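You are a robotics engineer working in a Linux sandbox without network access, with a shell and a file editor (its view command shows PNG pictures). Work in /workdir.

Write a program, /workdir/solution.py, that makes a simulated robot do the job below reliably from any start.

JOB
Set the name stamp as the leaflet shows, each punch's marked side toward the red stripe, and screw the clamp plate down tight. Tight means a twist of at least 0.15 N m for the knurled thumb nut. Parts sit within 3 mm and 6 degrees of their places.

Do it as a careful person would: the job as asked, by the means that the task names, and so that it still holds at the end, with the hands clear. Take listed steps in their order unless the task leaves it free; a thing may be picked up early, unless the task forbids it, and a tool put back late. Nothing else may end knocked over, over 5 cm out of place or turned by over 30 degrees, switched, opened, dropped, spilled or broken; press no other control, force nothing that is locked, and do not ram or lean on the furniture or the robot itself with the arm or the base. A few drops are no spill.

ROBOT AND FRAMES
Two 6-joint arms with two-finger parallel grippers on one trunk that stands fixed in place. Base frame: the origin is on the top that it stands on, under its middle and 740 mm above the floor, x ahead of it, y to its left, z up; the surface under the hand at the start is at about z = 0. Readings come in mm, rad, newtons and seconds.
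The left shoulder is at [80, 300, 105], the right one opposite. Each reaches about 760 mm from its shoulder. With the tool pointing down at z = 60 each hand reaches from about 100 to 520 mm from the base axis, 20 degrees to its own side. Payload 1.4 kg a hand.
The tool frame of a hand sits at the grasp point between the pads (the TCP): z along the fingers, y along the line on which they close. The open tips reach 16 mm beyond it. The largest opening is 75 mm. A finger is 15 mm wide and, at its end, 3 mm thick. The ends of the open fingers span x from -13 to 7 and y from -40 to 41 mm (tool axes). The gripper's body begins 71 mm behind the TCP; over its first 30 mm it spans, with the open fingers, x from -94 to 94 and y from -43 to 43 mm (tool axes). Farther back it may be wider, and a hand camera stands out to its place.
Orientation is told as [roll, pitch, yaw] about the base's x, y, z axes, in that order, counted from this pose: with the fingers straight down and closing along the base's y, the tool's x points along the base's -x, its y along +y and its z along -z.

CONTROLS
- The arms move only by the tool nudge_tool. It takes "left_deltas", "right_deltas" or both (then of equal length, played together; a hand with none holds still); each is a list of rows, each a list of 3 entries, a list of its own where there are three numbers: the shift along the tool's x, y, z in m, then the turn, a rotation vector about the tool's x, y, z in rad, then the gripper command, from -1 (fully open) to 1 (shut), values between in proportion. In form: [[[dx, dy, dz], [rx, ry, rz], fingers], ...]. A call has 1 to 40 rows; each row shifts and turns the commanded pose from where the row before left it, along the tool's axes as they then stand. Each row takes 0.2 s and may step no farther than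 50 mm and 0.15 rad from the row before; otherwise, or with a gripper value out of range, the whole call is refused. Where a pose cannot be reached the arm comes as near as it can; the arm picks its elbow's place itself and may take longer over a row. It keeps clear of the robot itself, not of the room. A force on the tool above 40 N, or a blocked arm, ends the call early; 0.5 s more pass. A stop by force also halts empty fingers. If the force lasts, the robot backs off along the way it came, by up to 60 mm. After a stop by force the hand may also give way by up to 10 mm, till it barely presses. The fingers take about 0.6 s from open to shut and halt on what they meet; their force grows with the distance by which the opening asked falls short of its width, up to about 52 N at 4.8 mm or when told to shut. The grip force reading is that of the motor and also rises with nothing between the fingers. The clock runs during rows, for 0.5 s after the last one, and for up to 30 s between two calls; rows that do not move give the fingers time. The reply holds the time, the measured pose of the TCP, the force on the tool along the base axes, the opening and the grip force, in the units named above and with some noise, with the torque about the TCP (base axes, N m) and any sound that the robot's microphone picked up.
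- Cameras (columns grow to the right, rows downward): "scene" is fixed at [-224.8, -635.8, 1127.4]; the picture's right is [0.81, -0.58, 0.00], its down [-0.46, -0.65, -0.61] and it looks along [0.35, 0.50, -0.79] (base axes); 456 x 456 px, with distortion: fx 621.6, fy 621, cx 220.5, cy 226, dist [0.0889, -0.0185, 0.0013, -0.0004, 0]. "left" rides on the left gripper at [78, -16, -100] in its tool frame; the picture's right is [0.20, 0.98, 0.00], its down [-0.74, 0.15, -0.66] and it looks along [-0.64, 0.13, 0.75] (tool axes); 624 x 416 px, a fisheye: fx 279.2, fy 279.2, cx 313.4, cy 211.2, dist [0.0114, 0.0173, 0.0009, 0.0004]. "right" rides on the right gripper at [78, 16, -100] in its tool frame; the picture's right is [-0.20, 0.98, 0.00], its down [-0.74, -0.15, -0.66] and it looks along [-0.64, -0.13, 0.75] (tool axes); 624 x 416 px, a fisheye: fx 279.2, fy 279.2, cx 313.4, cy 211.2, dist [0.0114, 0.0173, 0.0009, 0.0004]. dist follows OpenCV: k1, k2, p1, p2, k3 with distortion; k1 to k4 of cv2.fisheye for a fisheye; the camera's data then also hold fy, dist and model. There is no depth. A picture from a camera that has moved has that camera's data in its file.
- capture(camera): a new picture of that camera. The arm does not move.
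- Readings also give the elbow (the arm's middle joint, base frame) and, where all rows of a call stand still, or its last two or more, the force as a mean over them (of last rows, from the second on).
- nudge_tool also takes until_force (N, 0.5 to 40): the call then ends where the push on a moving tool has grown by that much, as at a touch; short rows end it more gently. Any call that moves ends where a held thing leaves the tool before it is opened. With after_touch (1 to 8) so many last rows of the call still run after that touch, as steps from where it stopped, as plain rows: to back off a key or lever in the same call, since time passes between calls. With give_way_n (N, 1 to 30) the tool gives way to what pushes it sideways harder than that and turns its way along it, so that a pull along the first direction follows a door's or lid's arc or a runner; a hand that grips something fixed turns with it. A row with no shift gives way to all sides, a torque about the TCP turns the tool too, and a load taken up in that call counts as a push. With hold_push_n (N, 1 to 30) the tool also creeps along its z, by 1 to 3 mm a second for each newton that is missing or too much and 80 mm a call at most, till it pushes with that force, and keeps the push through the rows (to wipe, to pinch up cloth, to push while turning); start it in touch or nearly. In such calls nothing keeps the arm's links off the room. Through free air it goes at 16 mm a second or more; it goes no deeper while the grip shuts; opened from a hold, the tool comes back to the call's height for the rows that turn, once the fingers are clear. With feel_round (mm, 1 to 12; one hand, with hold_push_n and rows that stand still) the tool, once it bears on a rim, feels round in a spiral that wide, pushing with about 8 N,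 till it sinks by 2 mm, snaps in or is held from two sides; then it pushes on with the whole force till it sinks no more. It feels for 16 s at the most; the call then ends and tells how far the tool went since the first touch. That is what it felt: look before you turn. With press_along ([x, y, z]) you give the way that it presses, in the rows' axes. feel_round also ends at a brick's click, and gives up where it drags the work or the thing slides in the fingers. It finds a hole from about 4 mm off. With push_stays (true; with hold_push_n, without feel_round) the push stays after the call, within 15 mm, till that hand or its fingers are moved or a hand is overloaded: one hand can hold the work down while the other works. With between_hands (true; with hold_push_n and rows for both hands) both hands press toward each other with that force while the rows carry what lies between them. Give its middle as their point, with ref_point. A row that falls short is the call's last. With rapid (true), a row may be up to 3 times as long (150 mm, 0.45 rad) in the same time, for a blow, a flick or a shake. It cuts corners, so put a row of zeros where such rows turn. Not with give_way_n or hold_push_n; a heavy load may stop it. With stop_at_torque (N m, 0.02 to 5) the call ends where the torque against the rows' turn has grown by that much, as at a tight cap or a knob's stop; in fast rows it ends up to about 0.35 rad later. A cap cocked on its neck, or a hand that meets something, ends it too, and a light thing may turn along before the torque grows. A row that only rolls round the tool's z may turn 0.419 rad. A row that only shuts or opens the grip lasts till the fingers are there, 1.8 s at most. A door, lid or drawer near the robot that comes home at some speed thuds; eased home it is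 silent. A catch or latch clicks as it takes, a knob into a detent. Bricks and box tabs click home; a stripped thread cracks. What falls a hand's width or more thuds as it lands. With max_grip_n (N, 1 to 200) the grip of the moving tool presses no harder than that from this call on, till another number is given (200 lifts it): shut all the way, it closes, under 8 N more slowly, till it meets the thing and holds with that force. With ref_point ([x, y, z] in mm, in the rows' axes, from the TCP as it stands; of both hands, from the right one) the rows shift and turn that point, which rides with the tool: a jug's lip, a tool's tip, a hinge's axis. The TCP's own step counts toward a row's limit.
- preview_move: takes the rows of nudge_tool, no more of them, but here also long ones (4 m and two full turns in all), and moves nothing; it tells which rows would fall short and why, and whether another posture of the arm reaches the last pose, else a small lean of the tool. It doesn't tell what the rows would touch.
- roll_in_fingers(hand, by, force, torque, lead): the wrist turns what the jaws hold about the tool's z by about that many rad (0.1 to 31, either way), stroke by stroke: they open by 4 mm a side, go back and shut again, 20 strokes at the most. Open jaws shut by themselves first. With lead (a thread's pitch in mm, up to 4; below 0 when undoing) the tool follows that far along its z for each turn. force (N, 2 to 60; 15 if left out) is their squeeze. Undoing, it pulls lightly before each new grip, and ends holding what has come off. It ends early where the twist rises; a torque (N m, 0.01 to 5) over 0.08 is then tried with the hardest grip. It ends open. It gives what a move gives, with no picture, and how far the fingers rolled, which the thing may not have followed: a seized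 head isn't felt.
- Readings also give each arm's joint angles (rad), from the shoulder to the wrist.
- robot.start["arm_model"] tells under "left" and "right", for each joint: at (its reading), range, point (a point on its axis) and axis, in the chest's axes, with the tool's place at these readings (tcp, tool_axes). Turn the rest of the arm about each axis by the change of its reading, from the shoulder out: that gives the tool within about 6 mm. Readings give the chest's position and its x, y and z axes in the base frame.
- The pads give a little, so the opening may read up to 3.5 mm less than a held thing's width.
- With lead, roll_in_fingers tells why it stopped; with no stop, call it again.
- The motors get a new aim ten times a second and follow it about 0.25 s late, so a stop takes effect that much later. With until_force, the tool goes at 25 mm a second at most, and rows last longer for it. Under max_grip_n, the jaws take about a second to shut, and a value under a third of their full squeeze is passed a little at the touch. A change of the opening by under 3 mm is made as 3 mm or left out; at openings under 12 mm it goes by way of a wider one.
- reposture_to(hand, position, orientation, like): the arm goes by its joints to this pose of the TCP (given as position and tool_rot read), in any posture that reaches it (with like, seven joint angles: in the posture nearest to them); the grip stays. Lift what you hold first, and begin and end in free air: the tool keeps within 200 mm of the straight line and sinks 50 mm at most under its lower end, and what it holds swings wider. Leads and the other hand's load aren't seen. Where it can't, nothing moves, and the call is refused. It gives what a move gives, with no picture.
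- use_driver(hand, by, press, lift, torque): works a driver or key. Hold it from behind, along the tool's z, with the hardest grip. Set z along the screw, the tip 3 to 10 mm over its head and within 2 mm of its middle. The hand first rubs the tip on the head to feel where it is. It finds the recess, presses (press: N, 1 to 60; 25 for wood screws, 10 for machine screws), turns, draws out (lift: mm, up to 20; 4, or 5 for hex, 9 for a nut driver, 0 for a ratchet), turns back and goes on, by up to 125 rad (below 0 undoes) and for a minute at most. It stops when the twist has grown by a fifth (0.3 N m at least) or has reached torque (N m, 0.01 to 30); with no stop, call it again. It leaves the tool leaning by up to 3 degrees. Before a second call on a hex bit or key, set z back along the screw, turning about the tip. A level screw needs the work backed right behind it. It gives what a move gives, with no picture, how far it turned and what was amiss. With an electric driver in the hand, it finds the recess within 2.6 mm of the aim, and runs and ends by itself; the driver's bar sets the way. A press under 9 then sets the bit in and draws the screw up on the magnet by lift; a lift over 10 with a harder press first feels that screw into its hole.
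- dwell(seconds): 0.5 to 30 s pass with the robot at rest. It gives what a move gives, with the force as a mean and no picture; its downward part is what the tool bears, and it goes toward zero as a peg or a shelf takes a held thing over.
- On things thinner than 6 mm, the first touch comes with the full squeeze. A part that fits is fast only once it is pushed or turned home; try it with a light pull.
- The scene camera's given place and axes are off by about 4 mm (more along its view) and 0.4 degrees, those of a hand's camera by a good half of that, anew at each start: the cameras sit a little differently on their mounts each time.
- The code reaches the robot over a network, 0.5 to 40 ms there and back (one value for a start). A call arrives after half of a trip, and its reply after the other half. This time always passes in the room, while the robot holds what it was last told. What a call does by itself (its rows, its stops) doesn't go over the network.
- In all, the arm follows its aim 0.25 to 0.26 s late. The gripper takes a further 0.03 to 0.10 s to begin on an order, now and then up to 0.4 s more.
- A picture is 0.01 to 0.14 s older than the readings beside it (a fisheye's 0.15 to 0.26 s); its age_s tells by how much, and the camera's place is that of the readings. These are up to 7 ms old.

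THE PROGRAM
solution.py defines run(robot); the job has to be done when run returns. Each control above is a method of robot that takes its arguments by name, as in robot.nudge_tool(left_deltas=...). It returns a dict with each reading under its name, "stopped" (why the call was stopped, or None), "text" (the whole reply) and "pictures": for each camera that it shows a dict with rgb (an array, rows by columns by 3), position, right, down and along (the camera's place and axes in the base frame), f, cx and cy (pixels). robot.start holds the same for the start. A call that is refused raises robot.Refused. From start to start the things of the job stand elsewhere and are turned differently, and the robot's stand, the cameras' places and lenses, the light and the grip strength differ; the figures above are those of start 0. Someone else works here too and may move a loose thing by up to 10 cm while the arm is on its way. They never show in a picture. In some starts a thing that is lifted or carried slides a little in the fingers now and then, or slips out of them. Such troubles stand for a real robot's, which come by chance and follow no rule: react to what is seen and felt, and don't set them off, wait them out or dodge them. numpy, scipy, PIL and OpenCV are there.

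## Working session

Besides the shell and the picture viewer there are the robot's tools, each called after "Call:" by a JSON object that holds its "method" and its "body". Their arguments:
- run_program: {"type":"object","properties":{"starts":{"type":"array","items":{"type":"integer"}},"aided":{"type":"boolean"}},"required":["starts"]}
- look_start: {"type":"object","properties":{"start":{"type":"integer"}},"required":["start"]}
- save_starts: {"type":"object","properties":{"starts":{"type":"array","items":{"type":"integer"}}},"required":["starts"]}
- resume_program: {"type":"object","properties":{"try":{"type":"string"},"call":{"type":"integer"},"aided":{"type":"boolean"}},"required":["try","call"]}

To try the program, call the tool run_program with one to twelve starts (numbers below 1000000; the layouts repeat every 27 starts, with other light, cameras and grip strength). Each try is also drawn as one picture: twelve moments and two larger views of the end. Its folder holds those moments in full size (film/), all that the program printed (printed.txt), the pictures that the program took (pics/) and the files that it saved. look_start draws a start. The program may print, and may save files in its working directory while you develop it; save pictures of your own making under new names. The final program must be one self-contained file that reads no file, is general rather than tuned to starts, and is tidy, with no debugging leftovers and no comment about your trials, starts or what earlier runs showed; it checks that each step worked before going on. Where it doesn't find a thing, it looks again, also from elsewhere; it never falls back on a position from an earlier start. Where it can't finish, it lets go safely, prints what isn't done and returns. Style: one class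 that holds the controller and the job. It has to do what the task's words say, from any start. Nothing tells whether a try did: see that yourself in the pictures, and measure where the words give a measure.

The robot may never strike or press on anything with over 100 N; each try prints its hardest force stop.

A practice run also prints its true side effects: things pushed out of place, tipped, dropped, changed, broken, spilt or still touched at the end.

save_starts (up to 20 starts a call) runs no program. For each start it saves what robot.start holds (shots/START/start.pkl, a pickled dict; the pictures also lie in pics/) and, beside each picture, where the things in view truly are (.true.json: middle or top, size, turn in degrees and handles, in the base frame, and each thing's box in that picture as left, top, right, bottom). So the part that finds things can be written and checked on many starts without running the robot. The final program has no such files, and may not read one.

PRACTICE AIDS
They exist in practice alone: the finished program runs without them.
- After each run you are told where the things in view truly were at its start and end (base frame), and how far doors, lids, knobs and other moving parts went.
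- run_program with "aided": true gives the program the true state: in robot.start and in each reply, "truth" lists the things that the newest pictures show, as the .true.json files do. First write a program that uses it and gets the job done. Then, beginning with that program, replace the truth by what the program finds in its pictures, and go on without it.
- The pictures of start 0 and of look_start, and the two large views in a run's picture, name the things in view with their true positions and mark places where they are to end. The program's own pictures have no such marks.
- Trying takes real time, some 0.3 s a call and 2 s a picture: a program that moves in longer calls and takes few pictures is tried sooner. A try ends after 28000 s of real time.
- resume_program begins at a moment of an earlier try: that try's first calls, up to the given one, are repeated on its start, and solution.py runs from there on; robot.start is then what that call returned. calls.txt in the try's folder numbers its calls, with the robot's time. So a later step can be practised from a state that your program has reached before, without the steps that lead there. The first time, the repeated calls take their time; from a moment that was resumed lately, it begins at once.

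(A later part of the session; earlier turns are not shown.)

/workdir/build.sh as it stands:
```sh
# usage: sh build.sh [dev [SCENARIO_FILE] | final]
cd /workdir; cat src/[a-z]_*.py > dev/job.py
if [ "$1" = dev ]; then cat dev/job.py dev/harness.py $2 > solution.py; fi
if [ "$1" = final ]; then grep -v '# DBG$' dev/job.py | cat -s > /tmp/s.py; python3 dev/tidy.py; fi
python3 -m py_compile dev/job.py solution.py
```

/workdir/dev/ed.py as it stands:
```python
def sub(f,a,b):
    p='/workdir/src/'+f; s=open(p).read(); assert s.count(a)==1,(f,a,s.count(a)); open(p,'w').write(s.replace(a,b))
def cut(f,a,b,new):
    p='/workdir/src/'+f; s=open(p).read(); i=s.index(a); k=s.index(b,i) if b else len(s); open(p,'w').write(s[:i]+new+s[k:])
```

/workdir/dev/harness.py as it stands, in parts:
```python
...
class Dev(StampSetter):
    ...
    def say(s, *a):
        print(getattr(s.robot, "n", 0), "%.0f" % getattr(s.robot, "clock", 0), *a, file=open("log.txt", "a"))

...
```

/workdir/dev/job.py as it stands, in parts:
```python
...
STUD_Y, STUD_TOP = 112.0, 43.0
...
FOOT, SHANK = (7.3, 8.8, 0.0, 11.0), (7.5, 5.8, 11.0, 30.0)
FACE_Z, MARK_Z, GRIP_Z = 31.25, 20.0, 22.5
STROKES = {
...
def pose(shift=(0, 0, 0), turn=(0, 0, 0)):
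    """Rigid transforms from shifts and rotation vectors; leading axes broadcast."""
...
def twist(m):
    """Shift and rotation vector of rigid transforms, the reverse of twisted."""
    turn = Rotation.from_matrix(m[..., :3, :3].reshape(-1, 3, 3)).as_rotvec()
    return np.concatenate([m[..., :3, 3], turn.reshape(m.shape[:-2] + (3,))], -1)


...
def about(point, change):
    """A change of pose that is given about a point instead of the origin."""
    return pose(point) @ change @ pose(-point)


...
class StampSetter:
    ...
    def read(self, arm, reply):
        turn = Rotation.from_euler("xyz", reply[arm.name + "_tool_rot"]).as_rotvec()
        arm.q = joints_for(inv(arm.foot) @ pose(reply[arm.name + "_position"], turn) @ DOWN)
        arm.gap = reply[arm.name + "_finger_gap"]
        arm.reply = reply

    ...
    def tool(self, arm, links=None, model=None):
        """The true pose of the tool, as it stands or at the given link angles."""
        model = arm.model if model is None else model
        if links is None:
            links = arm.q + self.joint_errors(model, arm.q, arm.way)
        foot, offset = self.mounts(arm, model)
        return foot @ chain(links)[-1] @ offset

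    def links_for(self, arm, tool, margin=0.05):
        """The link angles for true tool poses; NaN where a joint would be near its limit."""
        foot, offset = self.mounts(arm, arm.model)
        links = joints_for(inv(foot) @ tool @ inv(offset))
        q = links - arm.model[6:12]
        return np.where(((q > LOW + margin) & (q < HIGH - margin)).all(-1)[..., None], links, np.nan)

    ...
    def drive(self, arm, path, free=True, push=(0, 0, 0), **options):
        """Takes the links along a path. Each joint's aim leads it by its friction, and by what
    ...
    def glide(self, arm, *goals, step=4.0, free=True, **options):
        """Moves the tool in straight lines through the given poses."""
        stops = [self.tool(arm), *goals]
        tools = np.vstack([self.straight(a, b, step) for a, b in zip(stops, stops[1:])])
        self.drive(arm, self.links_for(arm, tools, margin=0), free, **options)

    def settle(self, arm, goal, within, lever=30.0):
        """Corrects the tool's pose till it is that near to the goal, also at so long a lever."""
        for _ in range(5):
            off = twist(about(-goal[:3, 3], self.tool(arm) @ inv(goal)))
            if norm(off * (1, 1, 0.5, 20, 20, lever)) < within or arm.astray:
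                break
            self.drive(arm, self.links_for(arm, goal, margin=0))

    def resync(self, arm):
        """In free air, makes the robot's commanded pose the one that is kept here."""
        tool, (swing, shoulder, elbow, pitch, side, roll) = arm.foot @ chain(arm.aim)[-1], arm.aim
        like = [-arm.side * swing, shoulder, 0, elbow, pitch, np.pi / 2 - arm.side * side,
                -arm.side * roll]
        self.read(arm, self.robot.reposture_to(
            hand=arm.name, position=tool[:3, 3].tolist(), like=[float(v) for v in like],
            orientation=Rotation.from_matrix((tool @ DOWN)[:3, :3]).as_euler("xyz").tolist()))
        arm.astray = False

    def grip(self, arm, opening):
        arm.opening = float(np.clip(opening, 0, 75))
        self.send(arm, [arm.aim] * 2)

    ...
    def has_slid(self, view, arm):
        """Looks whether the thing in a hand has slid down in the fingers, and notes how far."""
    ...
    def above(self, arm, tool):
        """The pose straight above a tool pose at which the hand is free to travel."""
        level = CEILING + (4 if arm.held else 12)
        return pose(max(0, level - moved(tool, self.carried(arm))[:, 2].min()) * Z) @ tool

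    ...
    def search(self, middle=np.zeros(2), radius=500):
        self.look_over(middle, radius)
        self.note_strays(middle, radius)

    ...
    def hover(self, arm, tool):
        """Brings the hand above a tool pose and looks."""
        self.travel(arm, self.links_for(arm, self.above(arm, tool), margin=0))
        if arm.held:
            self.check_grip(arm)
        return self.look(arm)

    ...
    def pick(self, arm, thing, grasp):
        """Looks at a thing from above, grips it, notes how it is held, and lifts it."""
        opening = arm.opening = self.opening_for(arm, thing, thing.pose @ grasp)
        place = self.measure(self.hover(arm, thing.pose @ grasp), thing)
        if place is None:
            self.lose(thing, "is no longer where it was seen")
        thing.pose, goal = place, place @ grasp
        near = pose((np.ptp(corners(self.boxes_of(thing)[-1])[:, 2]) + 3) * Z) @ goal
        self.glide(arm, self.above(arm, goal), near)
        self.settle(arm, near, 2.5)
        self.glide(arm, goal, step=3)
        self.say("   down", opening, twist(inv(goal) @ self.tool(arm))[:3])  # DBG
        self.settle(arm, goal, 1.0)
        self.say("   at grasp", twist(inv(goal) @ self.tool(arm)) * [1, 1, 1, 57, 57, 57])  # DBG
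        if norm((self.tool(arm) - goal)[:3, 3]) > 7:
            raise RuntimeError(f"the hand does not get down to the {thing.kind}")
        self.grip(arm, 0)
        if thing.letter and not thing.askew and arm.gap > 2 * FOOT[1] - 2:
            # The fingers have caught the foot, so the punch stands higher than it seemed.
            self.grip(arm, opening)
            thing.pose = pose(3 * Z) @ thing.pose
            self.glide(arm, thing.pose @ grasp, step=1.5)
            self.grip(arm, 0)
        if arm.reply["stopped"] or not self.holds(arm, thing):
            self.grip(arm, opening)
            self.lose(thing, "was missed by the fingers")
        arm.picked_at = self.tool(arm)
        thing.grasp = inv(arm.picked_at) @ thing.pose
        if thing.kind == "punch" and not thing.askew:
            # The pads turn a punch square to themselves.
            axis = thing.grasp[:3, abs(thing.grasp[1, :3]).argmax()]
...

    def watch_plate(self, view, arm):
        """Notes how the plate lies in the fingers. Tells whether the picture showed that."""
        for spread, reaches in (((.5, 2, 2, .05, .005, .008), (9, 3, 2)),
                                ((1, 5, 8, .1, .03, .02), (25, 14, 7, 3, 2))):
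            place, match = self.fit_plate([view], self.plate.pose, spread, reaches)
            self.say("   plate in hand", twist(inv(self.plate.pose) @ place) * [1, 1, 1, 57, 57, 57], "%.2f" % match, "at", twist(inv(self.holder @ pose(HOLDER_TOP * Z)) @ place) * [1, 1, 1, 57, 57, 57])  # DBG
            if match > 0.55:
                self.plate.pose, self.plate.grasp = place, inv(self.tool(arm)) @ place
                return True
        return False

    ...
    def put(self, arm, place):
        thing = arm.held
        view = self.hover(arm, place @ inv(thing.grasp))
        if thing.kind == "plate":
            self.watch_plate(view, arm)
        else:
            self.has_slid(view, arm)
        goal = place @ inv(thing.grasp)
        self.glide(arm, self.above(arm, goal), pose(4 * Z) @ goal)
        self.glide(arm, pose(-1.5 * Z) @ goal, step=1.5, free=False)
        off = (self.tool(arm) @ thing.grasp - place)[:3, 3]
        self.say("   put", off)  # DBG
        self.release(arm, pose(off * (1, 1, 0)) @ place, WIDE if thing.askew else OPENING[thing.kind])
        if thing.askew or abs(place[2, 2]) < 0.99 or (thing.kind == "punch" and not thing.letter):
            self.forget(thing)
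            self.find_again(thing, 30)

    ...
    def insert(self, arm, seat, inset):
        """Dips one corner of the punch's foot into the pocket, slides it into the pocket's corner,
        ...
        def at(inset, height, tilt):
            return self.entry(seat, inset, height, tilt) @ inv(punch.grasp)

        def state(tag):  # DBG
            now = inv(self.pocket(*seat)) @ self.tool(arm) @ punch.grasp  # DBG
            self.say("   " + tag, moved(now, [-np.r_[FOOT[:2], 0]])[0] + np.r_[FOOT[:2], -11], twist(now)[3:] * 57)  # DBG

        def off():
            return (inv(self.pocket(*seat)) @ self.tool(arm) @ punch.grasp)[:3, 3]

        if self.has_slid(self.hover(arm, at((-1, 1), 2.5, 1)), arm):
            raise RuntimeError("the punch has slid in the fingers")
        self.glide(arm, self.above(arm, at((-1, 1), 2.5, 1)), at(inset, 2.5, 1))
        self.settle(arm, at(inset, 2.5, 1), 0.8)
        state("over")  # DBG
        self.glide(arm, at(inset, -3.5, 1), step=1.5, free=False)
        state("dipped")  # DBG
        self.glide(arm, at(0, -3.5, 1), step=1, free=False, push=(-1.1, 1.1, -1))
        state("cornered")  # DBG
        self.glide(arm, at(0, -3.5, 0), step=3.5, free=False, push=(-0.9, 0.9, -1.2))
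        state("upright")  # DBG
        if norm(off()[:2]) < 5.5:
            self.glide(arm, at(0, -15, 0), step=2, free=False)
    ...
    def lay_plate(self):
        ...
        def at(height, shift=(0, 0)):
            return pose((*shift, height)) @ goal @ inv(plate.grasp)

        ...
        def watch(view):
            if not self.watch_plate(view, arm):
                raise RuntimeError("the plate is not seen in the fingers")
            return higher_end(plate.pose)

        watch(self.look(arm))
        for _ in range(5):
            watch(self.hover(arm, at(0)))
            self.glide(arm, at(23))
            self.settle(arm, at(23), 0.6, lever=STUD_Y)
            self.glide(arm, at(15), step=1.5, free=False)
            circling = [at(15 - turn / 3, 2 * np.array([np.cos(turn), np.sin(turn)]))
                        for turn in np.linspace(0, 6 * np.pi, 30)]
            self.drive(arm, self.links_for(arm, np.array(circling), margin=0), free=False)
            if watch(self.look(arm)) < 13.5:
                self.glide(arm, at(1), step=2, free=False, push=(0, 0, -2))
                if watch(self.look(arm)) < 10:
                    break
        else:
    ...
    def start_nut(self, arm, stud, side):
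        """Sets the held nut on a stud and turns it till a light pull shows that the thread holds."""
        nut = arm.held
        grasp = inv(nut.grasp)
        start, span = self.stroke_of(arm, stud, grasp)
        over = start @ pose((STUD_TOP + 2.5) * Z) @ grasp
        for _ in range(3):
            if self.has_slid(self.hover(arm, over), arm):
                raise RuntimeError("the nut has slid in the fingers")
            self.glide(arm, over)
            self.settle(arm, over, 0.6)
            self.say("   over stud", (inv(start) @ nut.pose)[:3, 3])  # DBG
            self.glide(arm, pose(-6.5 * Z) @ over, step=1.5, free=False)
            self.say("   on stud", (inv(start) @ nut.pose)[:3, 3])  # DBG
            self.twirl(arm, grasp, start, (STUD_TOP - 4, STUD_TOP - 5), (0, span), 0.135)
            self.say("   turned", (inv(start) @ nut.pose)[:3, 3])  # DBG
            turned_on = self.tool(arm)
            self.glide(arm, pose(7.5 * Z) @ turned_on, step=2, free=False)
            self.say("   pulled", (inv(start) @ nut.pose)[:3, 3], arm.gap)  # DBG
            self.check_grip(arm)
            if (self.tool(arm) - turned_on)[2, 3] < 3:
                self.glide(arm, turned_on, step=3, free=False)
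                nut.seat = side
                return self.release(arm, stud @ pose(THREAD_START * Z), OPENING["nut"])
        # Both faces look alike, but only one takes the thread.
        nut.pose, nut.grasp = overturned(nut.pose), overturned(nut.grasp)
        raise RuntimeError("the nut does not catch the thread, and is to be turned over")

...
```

```bash
cd /workdir && python3 - <<'E'
import re,glob,numpy as np
def vec(l): return np.array(re.findall(r'\[([^\]]*)\]',l)[0].split(),float)
for f in sorted(glob.glob('runs/02[56]_*/log.txt')):
    L=open(f).read().split('\n')
    for i,l in enumerate(L):
        if '   holds' in l and np.abs(vec(l)[:3]).max()>3: print(f); print('\n'.join(x[:150] for x in L[i-4:i+3]))
E
```

```text
runs/025_start27/log.txt
159 310   plan R [-27.  99.] 17.8 right 20.0 0.0 -> [ -92. -172.] [0. 0. 1.] 1 1
163 320    measure punch R [1.86 0.95 0.   0.   0.   0.01] 0.97
165 325    down 39.0 [ 0.81 -0.33 -2.53]
170 330    at grasp [-4.11  1.03 -1.12 -0.07 -0.87 -0.01]
171 331    holds 11.0 [-3.67  1.   -1.18 -0.11 -0.75 -0.12]
180 343    over [3.72 2.58 2.78] [  9.86 -12.1    0.  ]
181 345    dipped [ 3.45  1.41 -2.38] [  9.59 -12.37  -0.05]
runs/025_start27/log.txt
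189 358    measure punch A [ 0.07  0.33  0.    0.    0.   -0.02] 0.97
191 362    down 39.0 [ 1.75 -1.03  1.16]
196 367    at grasp [-0.69 -0.18  0.26 -0.05 -0.28 -0.23]
197 368   !! stopped in row 1 (right hand): the force on the tool passed its limit at 40 N (the readings are from after the stop); the commanded pose 
197 368    holds 11.0 [-4.56  0.06 -3.34  0.25 -1.13 -0.34]
203 378    over [3.17 2.71 2.94] [  9.73 -11.92   0.08]
204 379    dipped [ 4.34  2.96 -1.19] [  9.8  -12.14   0.05]
runs/025_start27/log.txt
288 518   plan S [-180.  -53.] 5.2 direct right 20.0 0.0
292 529    measure punch S [0.52 0.62 0.   0.   0.   1.04] 0.96
295 534    down 39.0 [ 0.62 -1.92 -1.09]
297 536    at grasp [ 0.45  0.14  0.93 -0.02 -0.09  0.13]
301 541    holds 11.0 [-1.21  0.63 -3.19 -0.16  0.03 -0.04]
310 554    over [3.62 4.85 3.75] [ 10.16 -11.89   0.29]
311 555    dipped [4.18 3.95 0.19] [ 10.1  -12.12   0.08]
runs/025_start27/log.txt
525 922   plan S [97. 15.] 8.7 direct left 25.0 1.5
528 925    measure punch S [-0.29  0.47  0.    0.    0.   -0.24] 0.96
530 930    down 39.0 [-4.    1.19 -3.4 ]
535 934    at grasp [ 3.58 -2.89  1.29  0.36  1.12 -0.04]
536 935    holds 11.0 [ 3.13 -2.56  1.32  0.23  1.   -0.09]
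543 946    over [2.64 3.32 3.83] [ 10.07 -11.98   0.18]
544 947    dipped [ 3.43  3.22 -0.53] [  9.78 -12.07  -0.22]
runs/025_start27/log.txt
566 983   plan S [-88. 171.] 4.6 direct right 20.0 0.0
570 993    measure punch S [0.1  0.66 0.   0.   0.   1.35] 0.98
572 997    down 39.0 [-0.    0.22  0.83]
572 997    at grasp [-0.    0.22  0.83  0.03 -0.02 -0.15]
576 1002    holds 11.0 [-2.13  0.81 -3.15 -0.19 -0.15  0.06]
585 1013    over [2.45 1.91 4.23] [  9.8  -11.87   0.13]
586 1015    dipped [2.24 2.16 4.03] [  9.91 -11.86   0.1 ]
runs/025_start28/log.txt
562 1210   plan nut [ -71. -150.] 4.9 direct left 0.0 0.0
566 1234    measure nut None [0.19 0.01 0.   0.   0.   0.  ] 0.79
568 1240    down 51.0 [-0.38 -1.73  1.02]
573 1244    at grasp [-1.86 -2.52 -2.94  0.33 -0.17 -0.18]
574 1246    holds 24.3 [-1.77 -1.93 -3.23  0.1  -0.12 -0.17]
583 1259    over stud [ 0.15 -1.73 44.57]
584 1261    on stud [ 0.06 -1.55 42.92]
runs/025_start34/log.txt
514 1078   plan nut [ 68. 172.] 44.5 left 140.0 4.5 -> [-114. -139.] [ 0.34 -0.94  0.  ] 2 144
518 1103    measure nut None [-0.28  0.61  0.    0.   -0.   -0.  ] 0.75
520 1107    down 51.0 [ 2.95  0.69 -3.27]
525 1112    at grasp [ 2.81  0.46 -3.13 -0.03  0.03 -0.31]
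526 1113    holds 24.3 [ 2.89  1.25 -3.07 -0.1   0.08 -0.22]
531 1128    put [-1.41 -1.87  0.65]
535 1134 strays punch []
runs/025_start34/log.txt
543 1150   plan nut [108. 123.] 84.4 left 140.0 4.5 -> [108.  60.] [-0. -0. -1.] 3 507
547 1168    measure nut None [ 0.17  0.3   0.    0.   -0.    0.  ] 0.83
549 1173    down 51.0 [ 2.38 -1.07 -2.54]
554 1178    at grasp [ 3.   -1.22 -2.5   0.25  0.36 -0.39]
555 1179    holds 24.5 [ 3.1   0.5  -2.68 -0.11  0.25 -0.09]
561 1188    put [-1.65  0.62 -0.69]
563 1192   plan nut [106.  61.] inf direct left 536
runs/025_start39/log.txt
273 536   plan B [ -95. -172.] 3.1 direct left 10.0 0.0
277 545    measure punch B [ 0.85  1.43  0.    0.    0.   -0.07] 0.97
279 549    down 39.0 [ 1.27  0.09 -1.3 ]
284 554    at grasp [ 3.56 -1.25  3.5   0.16  0.63 -0.31]
285 555    holds 11.2 [ 4.53 -1.26  3.22  0.29  0.85 -0.32]
294 567    over [2.07 2.03 3.07] [  9.43 -11.89   0.17]
295 568    dipped [ 2.61  2.52 -2.24] [  9.61 -11.67   0.18]
runs/025_start39/log.txt
394 758   plan S [ -85. -172.] 5.4 direct right 25.0 0.0
397 762    measure punch S [ 0.58  1.23  0.    0.    0.   -0.96] 0.91
399 766    down 39.0 [-0.07  0.75 -0.57]
399 766    at grasp [-0.07  0.75 -0.57  0.14  0.06 -0.01]
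403 771    holds 11.1 [-3.04  1.01 -3.16 -0.07 -0.03  0.47]
407 780    over [2.41 2.92 3.9 ] [  9.94 -11.75   0.12]
408 781    dipped [2.42 3.33 0.48] [  9.99 -11.92   0.22]
runs/025_start39/log.txt
489 982   plan nut [-54. -44.] 4.3 direct left 0.0 0.0
493 1012    measure nut None [-0.14  0.08  0.    0.    0.    0.  ] 0.8
495 1017    down 51.0 [ 1.46  1.38 -0.2 ]
500 1022    at grasp [ 0.74 -0.9  -3.15  0.59  0.04  0.11]
501 1023    holds 25.1 [ 0.72 -1.84 -3.33  0.76  0.03 -0.01]
510 1035    over stud [ 0.71  0.16 45.86]
511 1037    on stud [ 1.04  0.8  42.71]
runs/025_start43/log.txt
198 367   plan S [-178.   11.] 11.7 direct left 15.0 1.5
201 372    measure punch S [ 0.06 -0.26  0.    0.    0.   -0.37] 0.96
203 376    down 27.0 [-0.56 -1.87 -1.09]
208 381    at grasp [ 3.65  2.01  2.78 -0.27  0.52  0.08]
209 382    holds 11.0 [ 3.62  1.8   2.67 -0.29  0.41  0.03]
213 391    over [2.64 3.39 2.91] [  9.88 -11.71   0.45]
214 392    dipped [ 2.93  3.21 -1.07] [  9.68 -11.63   0.28]
runs/026_start56/log.txt
418 793   plan S [113.  -7.] 5.6 direct right 25.0 0.0
422 802    measure letter S [-0.21  0.79  0.    0.    0.   -0.4 ] 0.98
425 808    down 39.0 [-0.76 -0.94  0.79]
430 812    at grasp [-3.3  -1.07 -2.47  0.3  -0.45 -0.02]
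431 813    holds 11.0 [-3.64 -0.9  -3.42  0.35 -0.46  0.08]
440 825    over [3.79 2.56 3.2 ] [  9.58 -12.05  -0.06]
441 827    dipped [ 3.58  3.28 -0.66] [  9.9  -11.95  -0.03]
runs/026_start58/log.txt
179 319   plan A [111.  -5.] 9.4 direct right 30.0 0.0
183 331    measure letter A [-0.08  0.22  0.    0.    0.    2.63] 0.95
185 336    down 39.0 [1.03 0.64 0.26]
190 341    at grasp [ 1.76 -0.53  1.39  0.07  0.22 -0.15]
194 346    holds 11.0 [-3.75  0.44 -3.91 -0.17 -0.56  0.18]
203 359    over [5.3  2.44 2.07] [  9.65 -12.39  -0.09]
204 361    dipped [3.37 2.92 0.58] [ 10.07 -11.96   0.09]
runs/026_start68/log.txt
563 1118   plan A [-126. -242.] 13.7 direct left 0
567 1132    measure letter A [-0.48 -0.03  0.    0.    0.   -1.38] 0.95
574 1141    down 39.0 [12.4   0.92  7.29]
579 1145    at grasp [-1.51 -1.55 -3.27  0.56 -0.37 -0.05]
580 1147    holds 11.1 [-1.11 -1.61 -3.27  0.5  -0.32 -0.05]
590 1161    over [1.47 1.65 2.04] [  9.46 -11.65   0.01]
591 1163    dipped [ 3.14  3.44 -1.6 ] [  9.7  -11.83  -0.05]
runs/026_start72/log.txt
288 563   plan A [-36. 169.] 5.3 direct right 20.0 0.0
292 573    measure letter A [ 0.3  -0.39  0.    0.    0.   -0.14] 0.98
294 578    down 39.0 [-0.9   0.72  0.13]
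299 583    at grasp [-0.56 -0.03  2.07  0.39 -0.02  0.37]
300 584    holds 11.1 [-0.7  -0.31  3.11  0.32 -0.13  0.48]
308 595    over [3.18 2.46 3.59] [  9.97 -11.95   0.05]
309 597    dipped [1.4  3.71 0.28] [ 10.22 -11.59  -0.01]
runs/026_start73/log.txt
341 618   plan S [-129. -282.] 18.7 right -5.0 0.0 -> [  36. -176.] [0. 0. 1.] 1 1
344 625    measure letter S [ 0.42  0.29  0.    0.    0.   -1.58] 0.97
346 629    down 39.0 [0.37 1.27 0.75]
351 634    at grasp [-1.68  2.24  0.16 -0.21 -0.42  0.07]
352 635    holds 10.9 [-2.15  4.41  0.28 -0.33 -0.64  0.46]
359 648    over [4.   3.04 3.09] [  9.9  -12.14  -0.03]
360 649    dipped [ 3.14  2.35 -2.9 ] [  9.82 -11.9   -0.06]
runs/026_start73/log.txt
382 694   plan H [  37. -188.] 3.7 direct right 15.0 0.0
385 697    measure letter H [1.03 0.15 0.   0.   0.   0.25] 0.95
387 702    down 39.0 [0.33 0.48 0.28]
387 702    at grasp [ 0.33  0.48  0.28 -0.05  0.19 -0.01]
391 707    holds 11.2 [-1.97  0.12 -5.85 -0.15 -0.54  0.2 ]
392 709   !! stopped in row 6 (right hand): the held thing left the tool; the commanded pose is now the measured one
392 709 TROUBLE punch 7 of line 1 stopped in row 6 (right hand): the held thing left the tool; the commanded pose is now the measured one
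```

```bash
cd /workdir && python3 - <<'E'
import re,glob,numpy as np
def vec(l): return np.array(re.findall(r'\[([^\]]*)\]',l)[0].split(),float)
rows=[]
for f in sorted(glob.glob('runs/02[256]_*/log.txt')):
    L=open(f).read().split('\n')
    for i,l in enumerate(L):
        if '   holds' in l and 'at grasp' in L[i-1] and float(l.split()[3])<12.5:
            n=int(l.split()[0])-int(L[i-1].split()[0])
            k=max(k for k in range(i) if '  plan ' in L[k]); ps=[]
            while '  plan ' in L[k]: ps.append(L[k].split()); k-=1
            def cost(p):
                s=' '.join(p).split(']')[1].split(); return float(s[0]),s
            c,s=min(map(cost,ps))
            nxt=[x for x in L[i+1:i+7] if re.search(r'   down \[',x)]
            if s[1]=='direct' and len(s)==5 and nxt: rows.append((n>=4,s[2],float(s[3]),float(s[4]),vec(L[i-1])[2],vec(l)[2],vec(nxt[0])[2],f[5:16]))
for r in rows:
    if r[0]: print(r)
import collections
for lean in range(0,31,5):
  for b in (0,1.5):
    R=[r for r in rows if r[2]==lean and r[3]==b]
    if R: print(lean,b,len(R),'regrips',sum(r[0] for r in R),'seated z %.2f'%np.median([r[6] for r in R if not r[0]]))
E
```

```text
(True, 'right', 20.0, 0.0, np.float64(0.94), np.float64(-4.09), np.float64(-8.66), '022_start41')
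(True, 'left', 30.0, 0.0, np.float64(0.89), np.float64(-1.87), np.float64(3.21), '022_start49')
(True, 'right', 20.0, 0.0, np.float64(3.74), np.float64(-2.59), np.float64(2.36), '022_start63')
(True, 'right', 20.0, 0.0, np.float64(2.56), np.float64(-3.08), np.float64(-8.18), '022_start63')
(True, 'right', 25.0, 0.0, np.float64(0.73), np.float64(-2.26), np.float64(-10.05), '022_start65')
(True, 'right', 10.0, 0.0, np.float64(0.76), np.float64(-2.14), np.float64(-8.95), '025_start27')
(True, 'right', 20.0, 0.0, np.float64(0.93), np.float64(-3.19), np.float64(-9.51), '025_start27')
(True, 'right', 15.0, 0.0, np.float64(0.8), np.float64(-1.99), np.float64(-9.51), '025_start27')
(True, 'right', 20.0, 0.0, np.float64(0.83), np.float64(-3.15), np.float64(-5.2), '025_start27')
(True, 'right', 25.0, 0.0, np.float64(-0.57), np.float64(-3.16), np.float64(-8.46), '025_start39')
(True, 'right', 30.0, 0.0, np.float64(1.39), np.float64(-3.91), np.float64(-8.94), '026_start58')
0 0 32 regrips 0 seated z -11.40
5 0 15 regrips 0 seated z -11.85
10 0 25 regrips 1 seated z -11.12
15 0 64 regrips 1 seated z -11.43
15 1.5 1 regrips 0 seated z -12.01
20 0 66 regrips 5 seated z -11.53
20 1.5 64 regrips 0 seated z -11.30
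25 0 12 regrips 2 seated z -11.11
25 1.5 22 regrips 0 seated z -11.56
30 0 24 regrips 2 seated z -11.18
30 1.5 2 regrips 0 seated z -11.93
```

```bash
cd /workdir && python3 - <<'E'
import sys; sys.path.insert(0,'dev')
from ed import *
sub('a_head.py',"31.25, 20.0, 22.5","31.25, 20.0, 23.5")
cut('c_motion.py','    def settle(','    def resync','''    def settle(self, arm, goal, within, lever=30.0):
        """Corrects the tool's pose till it is about that near to the goal, also at so long a lever."""
        for leniency in np.linspace(1, 2.5, 7):
            off = twist(about(-goal[:3, 3], self.tool(arm) @ inv(goal)))
            if norm(off * (1, 1, 0.5, 20, 20, lever)) < within * leniency or arm.astray:
                break
            self.drive(arm, self.links_for(arm, goal, margin=0))

    def descend(self, arm, *goals, within, lever=30.0):
        """Glides down and settles. Gives the height at which something holds the hand up, or 0."""
        lead = arm.lead.copy()
        self.glide(arm, *goals)
        self.settle(arm, goals[-1], within, lever)
        height = (self.tool(arm) - goals[-1])[2, 3]
        if height < 2.5 + within:
            return 0.0
        self.say("   held up", height)  # DBG
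        arm.lead = lead
        return height

''')
sub('g_handle.py','''        self.glide(arm, self.above(arm, goal), near)
        self.settle(arm, near, 2.5)
        self.glide(arm, goal, step=3)
        self.say("   down", opening, twist(inv(goal) @ self.tool(arm))[:3])  # DBG
        self.settle(arm, goal, 1.0)
        self.say("   at grasp", twist(inv(goal) @ self.tool(arm)) * [1, 1, 1, 57, 57, 57])  # DBG
        if norm((self.tool(arm) - goal)[:3, 3]) > 7:
''','''        self.descend(arm, self.above(arm, goal), near, within=2.0)
        self.descend(arm, goal, within=1.0)
        self.say("   at grasp", twist(inv(goal) @ self.tool(arm)) * [1, 1, 1, 57, 57, 57])  # DBG
        if norm((self.tool(arm) - goal)[:3, 3]) > 7:
''')
sub('g_handle.py','''            # The fingers have caught the foot, so the punch stands higher than it seemed.
            self.grip(arm, opening)
            thing.pose = pose(3 * Z) @ thing.pose
            self.glide(arm, thing.pose @ grasp, step=1.5)
''','''            # The fingers have caught the foot instead of the shank.
            self.grip(arm, opening)
            self.glide(arm, pose(2.5 * Z) @ goal, step=1.5)
''')
sub('g_handle.py','''        self.glide(arm, self.above(arm, goal), pose(4 * Z) @ goal)
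        self.glide(arm, pose(-1.5 * Z) @ goal, step=1.5, free=False)
''','''        if not self.descend(arm, self.above(arm, goal), pose(4 * Z) @ goal, within=3.0):
            self.glide(arm, pose(-1.5 * Z) @ goal, step=1.5, free=False)
''')
sub('g_handle.py','''    def watch_plate(''','''    def lower_over(self, arm, start, goal, within):
        """Brings what a hand holds to 2.5 mm over the place that it is to enter. A thing that hangs
        lower than noted shows in the picture, or touches too early."""
        thing = arm.held
        if not self.has_slid(self.hover(arm, start), arm):
            height = self.descend(arm, self.above(arm, start), goal, within=within)
            if not height:
                return
            thing.pose = pose(-(height + 2.5) * Z) @ thing.pose
            thing.grasp = inv(self.tool(arm)) @ thing.pose
        raise RuntimeError(f"the {thing.kind} has slid in the fingers")

    def watch_plate(''')
sub('h_job.py','''        if self.has_slid(self.hover(arm, at((-1, 1), 2.5, 1)), arm):
            raise RuntimeError("the punch has slid in the fingers")
        self.glide(arm, self.above(arm, at((-1, 1), 2.5, 1)), at(inset, 2.5, 1))
        self.settle(arm, at(inset, 2.5, 1), 0.8)
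''','''        self.lower_over(arm, at((-1, 1), 2.5, 1), at(inset, 2.5, 1), 0.8)
''')
sub('h_job.py','''            if self.has_slid(self.hover(arm, over), arm):
                raise RuntimeError("the nut has slid in the fingers")
            self.glide(arm, over)
            self.settle(arm, over, 0.6)
''','''            self.lower_over(arm, over, over, 0.6)
''')
sub('h_job.py','''            self.glide(arm, at(23))
            self.settle(arm, at(23), 0.6, lever=STUD_Y)
''','''            self.descend(arm, at(23), within=0.6, lever=STUD_Y)
''')
E
grep -h "   over \[" runs/02[256]_*/log.txt | sed 's/.*over \[//;s/\].*//' | awk '{print $3}' | sort -n | tail -30 | tr '\n' ' '; echo; grep -h "over stud" runs/02[256]_*/log.txt | sed 's/.*stud \[//;s/\].*//' | awk '{print $3}' | sort -n | tail -12 | tr '\n' ' '; cat dev/ed.py; awk 'length>100' dev/job.py | grep -vc DBG;  awk 'length>110' dev/job.py | grep -vc DBG
```

```text
4.45 4.46 4.48 4.51 4.55 4.57 4.58 4.59 4.59 4.6 4.6 4.61 4.68 4.72 4.74 4.79 4.82 4.82 4.85 4.85 5.15 5.19 5.41 6.81 6.81 7.25 8.88 9.12 9.63 10.27 
46.48 46.56 46.7 46.77 46.85 46.91 46.99 47.1 47.13 48.06 48.49 50.95 def sub(f,a,b):
    p='/workdir/src/'+f; s=open(p).read(); assert s.count(a)==1,(f,a,s.count(a)); open(p,'w').write(s.replace(a,b))
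def cut(f,a,b,new):
    p='/workdir/src/'+f; s=open(p).read(); i=s.index(a); k=s.index(b,i) if b else len(s); open(p,'w').write(s[:i]+new+s[k:])
49
1
```

```bash
cd /workdir && sed -i 's/if height < 2.5 + within:/if height < 3.5 + within:/' src/c_motion.py && cat > dev/tidy.py <<'E'
import ast,re,collections
s=open('/tmp/s.py').read()
assert 'DBG' not in s and 'self.say' not in s
open('/workdir/solution.py','w').write(s)
t=ast.parse(s)
for i,l in enumerate(s.split('\n')):
    if len(l)>100 or l!=l.rstrip(): print('long',i+1,len(l))
words=collections.Counter(re.findall(r'[A-Za-z_]\w*',s))
for n in ast.walk(t):
    if isinstance(n,ast.FunctionDef):
        if words[n.name]<2 and n.name not in('run','__init__'): print('unused def',n.name)
        st={x.id for x in ast.walk(n) if isinstance(x,ast.Name) and isinstance(x.ctx,ast.Store)}|{a.arg for a in n.args.args}
        ld={x.id for x in ast.walk(n) if isinstance(x,ast.Name) and isinstance(x.ctx,ast.Load)}
        u=st-ld-{'_','self'}
        if u: print('unused in',n.name,u)
for n in t.body:
    if isinstance(n,ast.Assign):
        for x in ast.walk(n.targets[0]):
            if isinstance(x,ast.Name) and words[x.id]<2: print('unused const',x.id)
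attrs=collections.Counter(x.attr for x in ast.walk(t) if isinstance(x,ast.Attribute) and isinstance(x.ctx,ast.Load))
for x in ast.walk(t):
    if isinstance(x,ast.Attribute) and isinstance(x.ctx,ast.Store) and not attrs[x.attr]: print('unused attr',x.attr)
    if isinstance(x,ast.Call) and getattr(x.func,'id','')=='SimpleNamespace':
        for k in x.keywords:
            if not attrs[k.arg]: print('unused field',k.arg)
print(len(s.split('\n')),'lines')
E
sh build.sh final | grep -v ^long; for f in src/*.py; do awk -v f=$f 'length>100 && !/# DBG$/ {print f":"FNR": "$0}' $f; done
```

```text
unused in hand_points {'arm'}
unused field six
1860 lines
src/a_head.py:84: FINGER = ((16, -6, 7, 0, 2.5), (2, -18, 7.5, 0, 4.5), (-22, -38, 8.5, 0, 11), (-42, -60, 9.5, 0, 18),
src/b_geometry.py:170:     """Where a pattern of weighted rectangles (weight, x, y, half x, half y) best fits a top view."""
src/b_geometry.py:190:     """Tool poses that point at given places from above. A lean tips the hand to its camera's side."""
src/b_geometry.py:200:         rims = [(radius * X + z * Z, radius / 10 * Y, up, side) for z, up in ((0, -Z), (NUT_HIGH, Z))
src/b_geometry.py:202:         return moved(turned(Z, np.radians(np.arange(0, 360, 12))), np.vstack(rims)).reshape(-1, 4, 3)
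src/b_geometry.py:209:                 rows.append((point, 0.3 * along * half, a * first, a * first if waist else b * second))
src/c_motion.py:72:         return np.where(((q > LOW + margin) & (q < HIGH - margin)).all(-1)[..., None], links, np.nan)
src/c_motion.py:153:         """Corrects the tool's pose till it is about that near to the goal, also at so long a lever."""
src/d_vision.py:89:             margin=cv2.distanceTransform(np.pad(clear, 1).astype(np.uint8), cv2.DIST_L2, 5)[1:-1, 1:-1],
src/d_vision.py:97:         return sample(view.margin, pixels(view.lens, local)) * norm(local, axis=-1) > 17 * view.lens["f"]
src/d_vision.py:113:         offset = steps[peak] + np.clip((after - before) / (2 * best - before - after + 1e-6), -2, 2) / 4
src/d_vision.py:151:             rim = rectangle((HOLDER_TOP - POCKET_FLOOR) * Z, POCKET[::-1], -1, LIGHT, 2.5, fine=True)
src/d_vision.py:171:         arm.doubt = arm.doubt * np.outer(fade, fade) + np.diag(ARM_SPREAD ** 2 * (1.0001 - fade ** 2))
src/d_vision.py:190:         good, seen = (np.add.reduceat(np.r_[part, 0], [0, len(fixed)]) for part in (fit.good, fit.seen))
src/d_vision.py:291:         known = self.hidden(view, middles, seated, 1) | self.hidden(view, middles - 12 * Z, self.metal(), 1)
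src/d_vision.py:322:                 piece = place @ pose((a + b) / 2 * long), half * (1 - long) + (b - a) / 2 * long + grown
src/d_vision.py:333:         pockets = [box(self.pocket(*seat), *POCKET[::-1], *[HOLDER_TOP - POCKET_FLOOR] * 2) for seat in SEATS]
src/d_vision.py:365:                 facing = (sight[:, :, None] * rows[:, 2:]).sum(-1).max(-1) > 0.1 * norm(sight, axis=-1)
src/d_vision.py:366:                 start, end = (project(view, moved(places, rows[:, 0] + part * rows[:, 1])) for part in (0, 1))
src/d_vision.py:375:             order = np.argsort(-scores.max(1))[:max(8, int(len(places) * (1 if scale > 0.6 else 0.5)))]
src/d_vision.py:424:         slid = matches[0] > self.refit(view, thing.kind, thing.pose, (0.3, 0.3, 0.3, 0, 0, 0))[1] + 0.12
src/e_room.py:73:         ahead, bump = ahead ** 2 * (3 - 2 * ahead), np.sin(np.pi / 2 * np.clip(4 - abs(8 * s - 4), 0, 1))
src/e_room.py:80:             gone = np.r_[0, np.cumsum(norm(np.diff(moved(tools, points[::40]), axis=0), axis=2).max(1))]
src/f_search.py:21:             values = sample(image, project(view, points)) * (sight[..., 2] > 0.5 * norm(sight, axis=-1))
src/f_search.py:39:         foot = best_place(points, self.colourless(points), patches, np.radians(np.arange(-15, 15.1, 0.5)))
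src/f_search.py:53:             for height, turn, tilt in grid((MAT_TOP, REST_TOP, 30, 45), (0, np.pi), (-0.35, 0, 0.35)):
src/f_search.py:136:             again = any(letter == other and norm(place[:3, 3] - at) < 2.5 for other, at in self.reads)
src/f_search.py:176:         tilts = [(0, 0), (40, 0), (90, 0)] if kind == "nut" else [(0, 0), (0, 90), (99, 0), (180, 0)]
src/f_search.py:183:                 self.inspect(point[None], moved(turned(Z, first + 2.2 * looks), [(0.5, 0, 0.87)])[0])
src/f_search.py:191:             alike = (places[:, :3, 2] @ place[:3, 2] > 0.9) & (abs(places[:, 2, 0] ** 2 - place[2, 0] ** 2) < 0.5)
src/f_search.py:197:             if match > OUTLINE_MATCH[kind] + 0.02 * (4 - looks) and match > rival + 0.025 * (4 - looks):
src/f_search.py:250:             if match > OUTLINE_MATCH["punch"] and contrast is not None and abs(contrast - 0.12) > 0.03:
src/g_handle.py:24:         """About how much nearer the hand may come to the arms' feet, the trunk and the upper arm."""
src/g_handle.py:38:         aims = np.vstack([np.linspace(arm.aim, parked, 8)[1:], np.linspace(parked, top, 10)[1:], goal])
src/g_handle.py:62:         room = cv2.distanceTransform(free, cv2.DIST_L2, 5)[tuple((cells + RELIEF_SPAN).astype(int).T)]
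src/g_handle.py:70:             tilts += [(0, 90), (99, 0)] if thing.kind == "punch" else [(25, 0), (45, 0), (90, 0), (180, 0)]
src/g_handle.py:96:         costs = np.array([[self.effort(arm, place @ poses) for place in places] for arm in self.arms])
src/g_handle.py:98:             cost, (a, g), route = best_route(first[:, keep], costs, finish[:, keep], grasps.drawbacks[keep])
src/g_handle.py:133:         rooms = [self.clearance(relief, pose(5 * Z) @ tool, self.outline(arm, wide)) for wide in openings]
src/g_handle.py:163:             thing.grasp = about(10 * Z, pose(turn=np.cross(axis, Y) * np.sign(axis[1]))) @ thing.grasp
src/g_handle.py:221:         self.release(arm, pose(off * (1, 1, 0)) @ place, WIDE if thing.askew else OPENING[thing.kind])
src/g_handle.py:234:         costs += 40 * (1 - places[:, 2, :3] @ upward) + norm(tools - self.tool(arm), axis=(1, 2)) / 100
src/g_handle.py:235:         self.put(arm, places[costs.argmin()] if costs.min() < np.inf else arm.picked_at @ thing.grasp)
src/g_handle.py:247:             costs = np.array([self.effort(arm, tools) + backs / 2 + 10 * skews for arm in self.arms])
src/g_handle.py:308:         """Empties the hands, looks for what has gone missing, and clears the holder and the plate."""
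src/g_handle.py:320:             if not thing.seat and thing.pose[2, 3] > 12 and self.ground(middle_of(thing)) > MAT_TOP + 1:
src/h_job.py:24:         suited = (abs(grasps.poses[:, 1, 1]) > 0.9) & (abs(grasps.leans - 15) <= 15) & (grasps.drawbacks < 2)
src/h_job.py:122:         """The stud's pose turned to where an arm's clockwise stroke begins, and the stroke's angle."""
src/h_job.py:132:         spans = np.array([[self.stroke_of(arm, stud, grasp)[1] for grasp in hand_poses(8 * Z, 0, leans, 10)]
src/h_job.py:156:         """Sets the held nut on a stud and turns it till a light pull shows that the thread holds."""
```

```bash
cd /workdir && wc -l src/*.py && for f in src/*.py; do awk -v f=$f 'length>100 && !/# DBG$/ {print f":"FNR": "$0}' $f; done
```

```text
   111 src/a_head.py
   270 src/b_geometry.py
   184 src/c_motion.py
   428 src/d_vision.py
    99 src/e_room.py
   253 src/f_search.py
   321 src/g_handle.py
   269 src/h_job.py
  1935 total
src/a_head.py:84: FINGER = ((16, -6, 7, 0, 2.5), (2, -18, 7.5, 0, 4.5), (-22, -38, 8.5, 0, 11), (-42, -60, 9.5, 0, 18),
src/b_geometry.py:170:     """Where a pattern of weighted rectangles (weight, x, y, half x, half y) best fits a top view."""
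src/b_geometry.py:190:     """Tool poses that point at given places from above. A lean tips the hand to its camera's side."""
src/b_geometry.py:200:         rims = [(radius * X + z * Z, radius / 10 * Y, up, side) for z, up in ((0, -Z), (NUT_HIGH, Z))
src/b_geometry.py:202:         return moved(turned(Z, np.radians(np.arange(0, 360, 12))), np.vstack(rims)).reshape(-1, 4, 3)
src/b_geometry.py:209:                 rows.append((point, 0.3 * along * half, a * first, a * first if waist else b * second))
src/c_motion.py:72:         return np.where(((q > LOW + margin) & (q < HIGH - margin)).all(-1)[..., None], links, np.nan)
src/c_motion.py:153:         """Corrects the tool's pose till it is about that near to the goal, also at so long a lever."""
src/d_vision.py:89:             margin=cv2.distanceTransform(np.pad(clear, 1).astype(np.uint8), cv2.DIST_L2, 5)[1:-1, 1:-1],
src/d_vision.py:97:         return sample(view.margin, pixels(view.lens, local)) * norm(local, axis=-1) > 17 * view.lens["f"]
src/d_vision.py:113:         offset = steps[peak] + np.clip((after - before) / (2 * best - before - after + 1e-6), -2, 2) / 4
src/d_vision.py:151:             rim = rectangle((HOLDER_TOP - POCKET_FLOOR) * Z, POCKET[::-1], -1, LIGHT, 2.5, fine=True)
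src/d_vision.py:171:         arm.doubt = arm.doubt * np.outer(fade, fade) + np.diag(ARM_SPREAD ** 2 * (1.0001 - fade ** 2))
src/d_vision.py:190:         good, seen = (np.add.reduceat(np.r_[part, 0], [0, len(fixed)]) for part in (fit.good, fit.seen))
src/d_vision.py:291:         known = self.hidden(view, middles, seated, 1) | self.hidden(view, middles - 12 * Z, self.metal(), 1)
src/d_vision.py:322:                 piece = place @ pose((a + b) / 2 * long), half * (1 - long) + (b - a) / 2 * long + grown
src/d_vision.py:333:         pockets = [box(self.pocket(*seat), *POCKET[::-1], *[HOLDER_TOP - POCKET_FLOOR] * 2) for seat in SEATS]
src/d_vision.py:365:                 facing = (sight[:, :, None] * rows[:, 2:]).sum(-1).max(-1) > 0.1 * norm(sight, axis=-1)
src/d_vision.py:366:                 start, end = (project(view, moved(places, rows[:, 0] + part * rows[:, 1])) for part in (0, 1))
src/d_vision.py:375:             order = np.argsort(-scores.max(1))[:max(8, int(len(places) * (1 if scale > 0.6 else 0.5)))]
src/d_vision.py:424:         slid = matches[0] > self.refit(view, thing.kind, thing.pose, (0.3, 0.3, 0.3, 0, 0, 0))[1] + 0.12
src/e_room.py:73:         ahead, bump = ahead ** 2 * (3 - 2 * ahead), np.sin(np.pi / 2 * np.clip(4 - abs(8 * s - 4), 0, 1))
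src/e_room.py:80:             gone = np.r_[0, np.cumsum(norm(np.diff(moved(tools, points[::40]), axis=0), axis=2).max(1))]
src/f_search.py:21:             values = sample(image, project(view, points)) * (sight[..., 2] > 0.5 * norm(sight, axis=-1))
src/f_search.py:39:         foot = best_place(points, self.colourless(points), patches, np.radians(np.arange(-15, 15.1, 0.5)))
src/f_search.py:53:             for height, turn, tilt in grid((MAT_TOP, REST_TOP, 30, 45), (0, np.pi), (-0.35, 0, 0.35)):
src/f_search.py:136:             again = any(letter == other and norm(place[:3, 3] - at) < 2.5 for other, at in self.reads)
src/f_search.py:176:         tilts = [(0, 0), (40, 0), (90, 0)] if kind == "nut" else [(0, 0), (0, 90), (99, 0), (180, 0)]
src/f_search.py:183:                 self.inspect(point[None], moved(turned(Z, first + 2.2 * looks), [(0.5, 0, 0.87)])[0])
src/f_search.py:191:             alike = (places[:, :3, 2] @ place[:3, 2] > 0.9) & (abs(places[:, 2, 0] ** 2 - place[2, 0] ** 2) < 0.5)
src/f_search.py:197:             if match > OUTLINE_MATCH[kind] + 0.02 * (4 - looks) and match > rival + 0.025 * (4 - looks):
src/f_search.py:250:             if match > OUTLINE_MATCH["punch"] and contrast is not None and abs(contrast - 0.12) > 0.03:
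src/g_handle.py:24:         """About how much nearer the hand may come to the arms' feet, the trunk and the upper arm."""
src/g_handle.py:38:         aims = np.vstack([np.linspace(arm.aim, parked, 8)[1:], np.linspace(parked, top, 10)[1:], goal])
src/g_handle.py:62:         room = cv2.distanceTransform(free, cv2.DIST_L2, 5)[tuple((cells + RELIEF_SPAN).astype(int).T)]
src/g_handle.py:70:             tilts += [(0, 90), (99, 0)] if thing.kind == "punch" else [(25, 0), (45, 0), (90, 0), (180, 0)]
src/g_handle.py:96:         costs = np.array([[self.effort(arm, place @ poses) for place in places] for arm in self.arms])
src/g_handle.py:98:             cost, (a, g), route = best_route(first[:, keep], costs, finish[:, keep], grasps.drawbacks[keep])
src/g_handle.py:133:         rooms = [self.clearance(relief, pose(5 * Z) @ tool, self.outline(arm, wide)) for wide in openings]
src/g_handle.py:163:             thing.grasp = about(10 * Z, pose(turn=np.cross(axis, Y) * np.sign(axis[1]))) @ thing.grasp
src/g_handle.py:221:         self.release(arm, pose(off * (1, 1, 0)) @ place, WIDE if thing.askew else OPENING[thing.kind])
src/g_handle.py:234:         costs += 40 * (1 - places[:, 2, :3] @ upward) + norm(tools - self.tool(arm), axis=(1, 2)) / 100
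src/g_handle.py:235:         self.put(arm, places[costs.argmin()] if costs.min() < np.inf else arm.picked_at @ thing.grasp)
src/g_handle.py:247:             costs = np.array([self.effort(arm, tools) + backs / 2 + 10 * skews for arm in self.arms])
src/g_handle.py:308:         """Empties the hands, looks for what has gone missing, and clears the holder and the plate."""
src/g_handle.py:320:             if not thing.seat and thing.pose[2, 3] > 12 and self.ground(middle_of(thing)) > MAT_TOP + 1:
src/h_job.py:24:         suited = (abs(grasps.poses[:, 1, 1]) > 0.9) & (abs(grasps.leans - 15) <= 15) & (grasps.drawbacks < 2)
src/h_job.py:122:         """The stud's pose turned to where an arm's clockwise stroke begins, and the stroke's angle."""
src/h_job.py:132:         spans = np.array([[self.stroke_of(arm, stud, grasp)[1] for grasp in hand_poses(8 * Z, 0, leans, 10)]
src/h_job.py:156:         """Sets the held nut on a stud and turns it till a light pull shows that the thread holds."""
```

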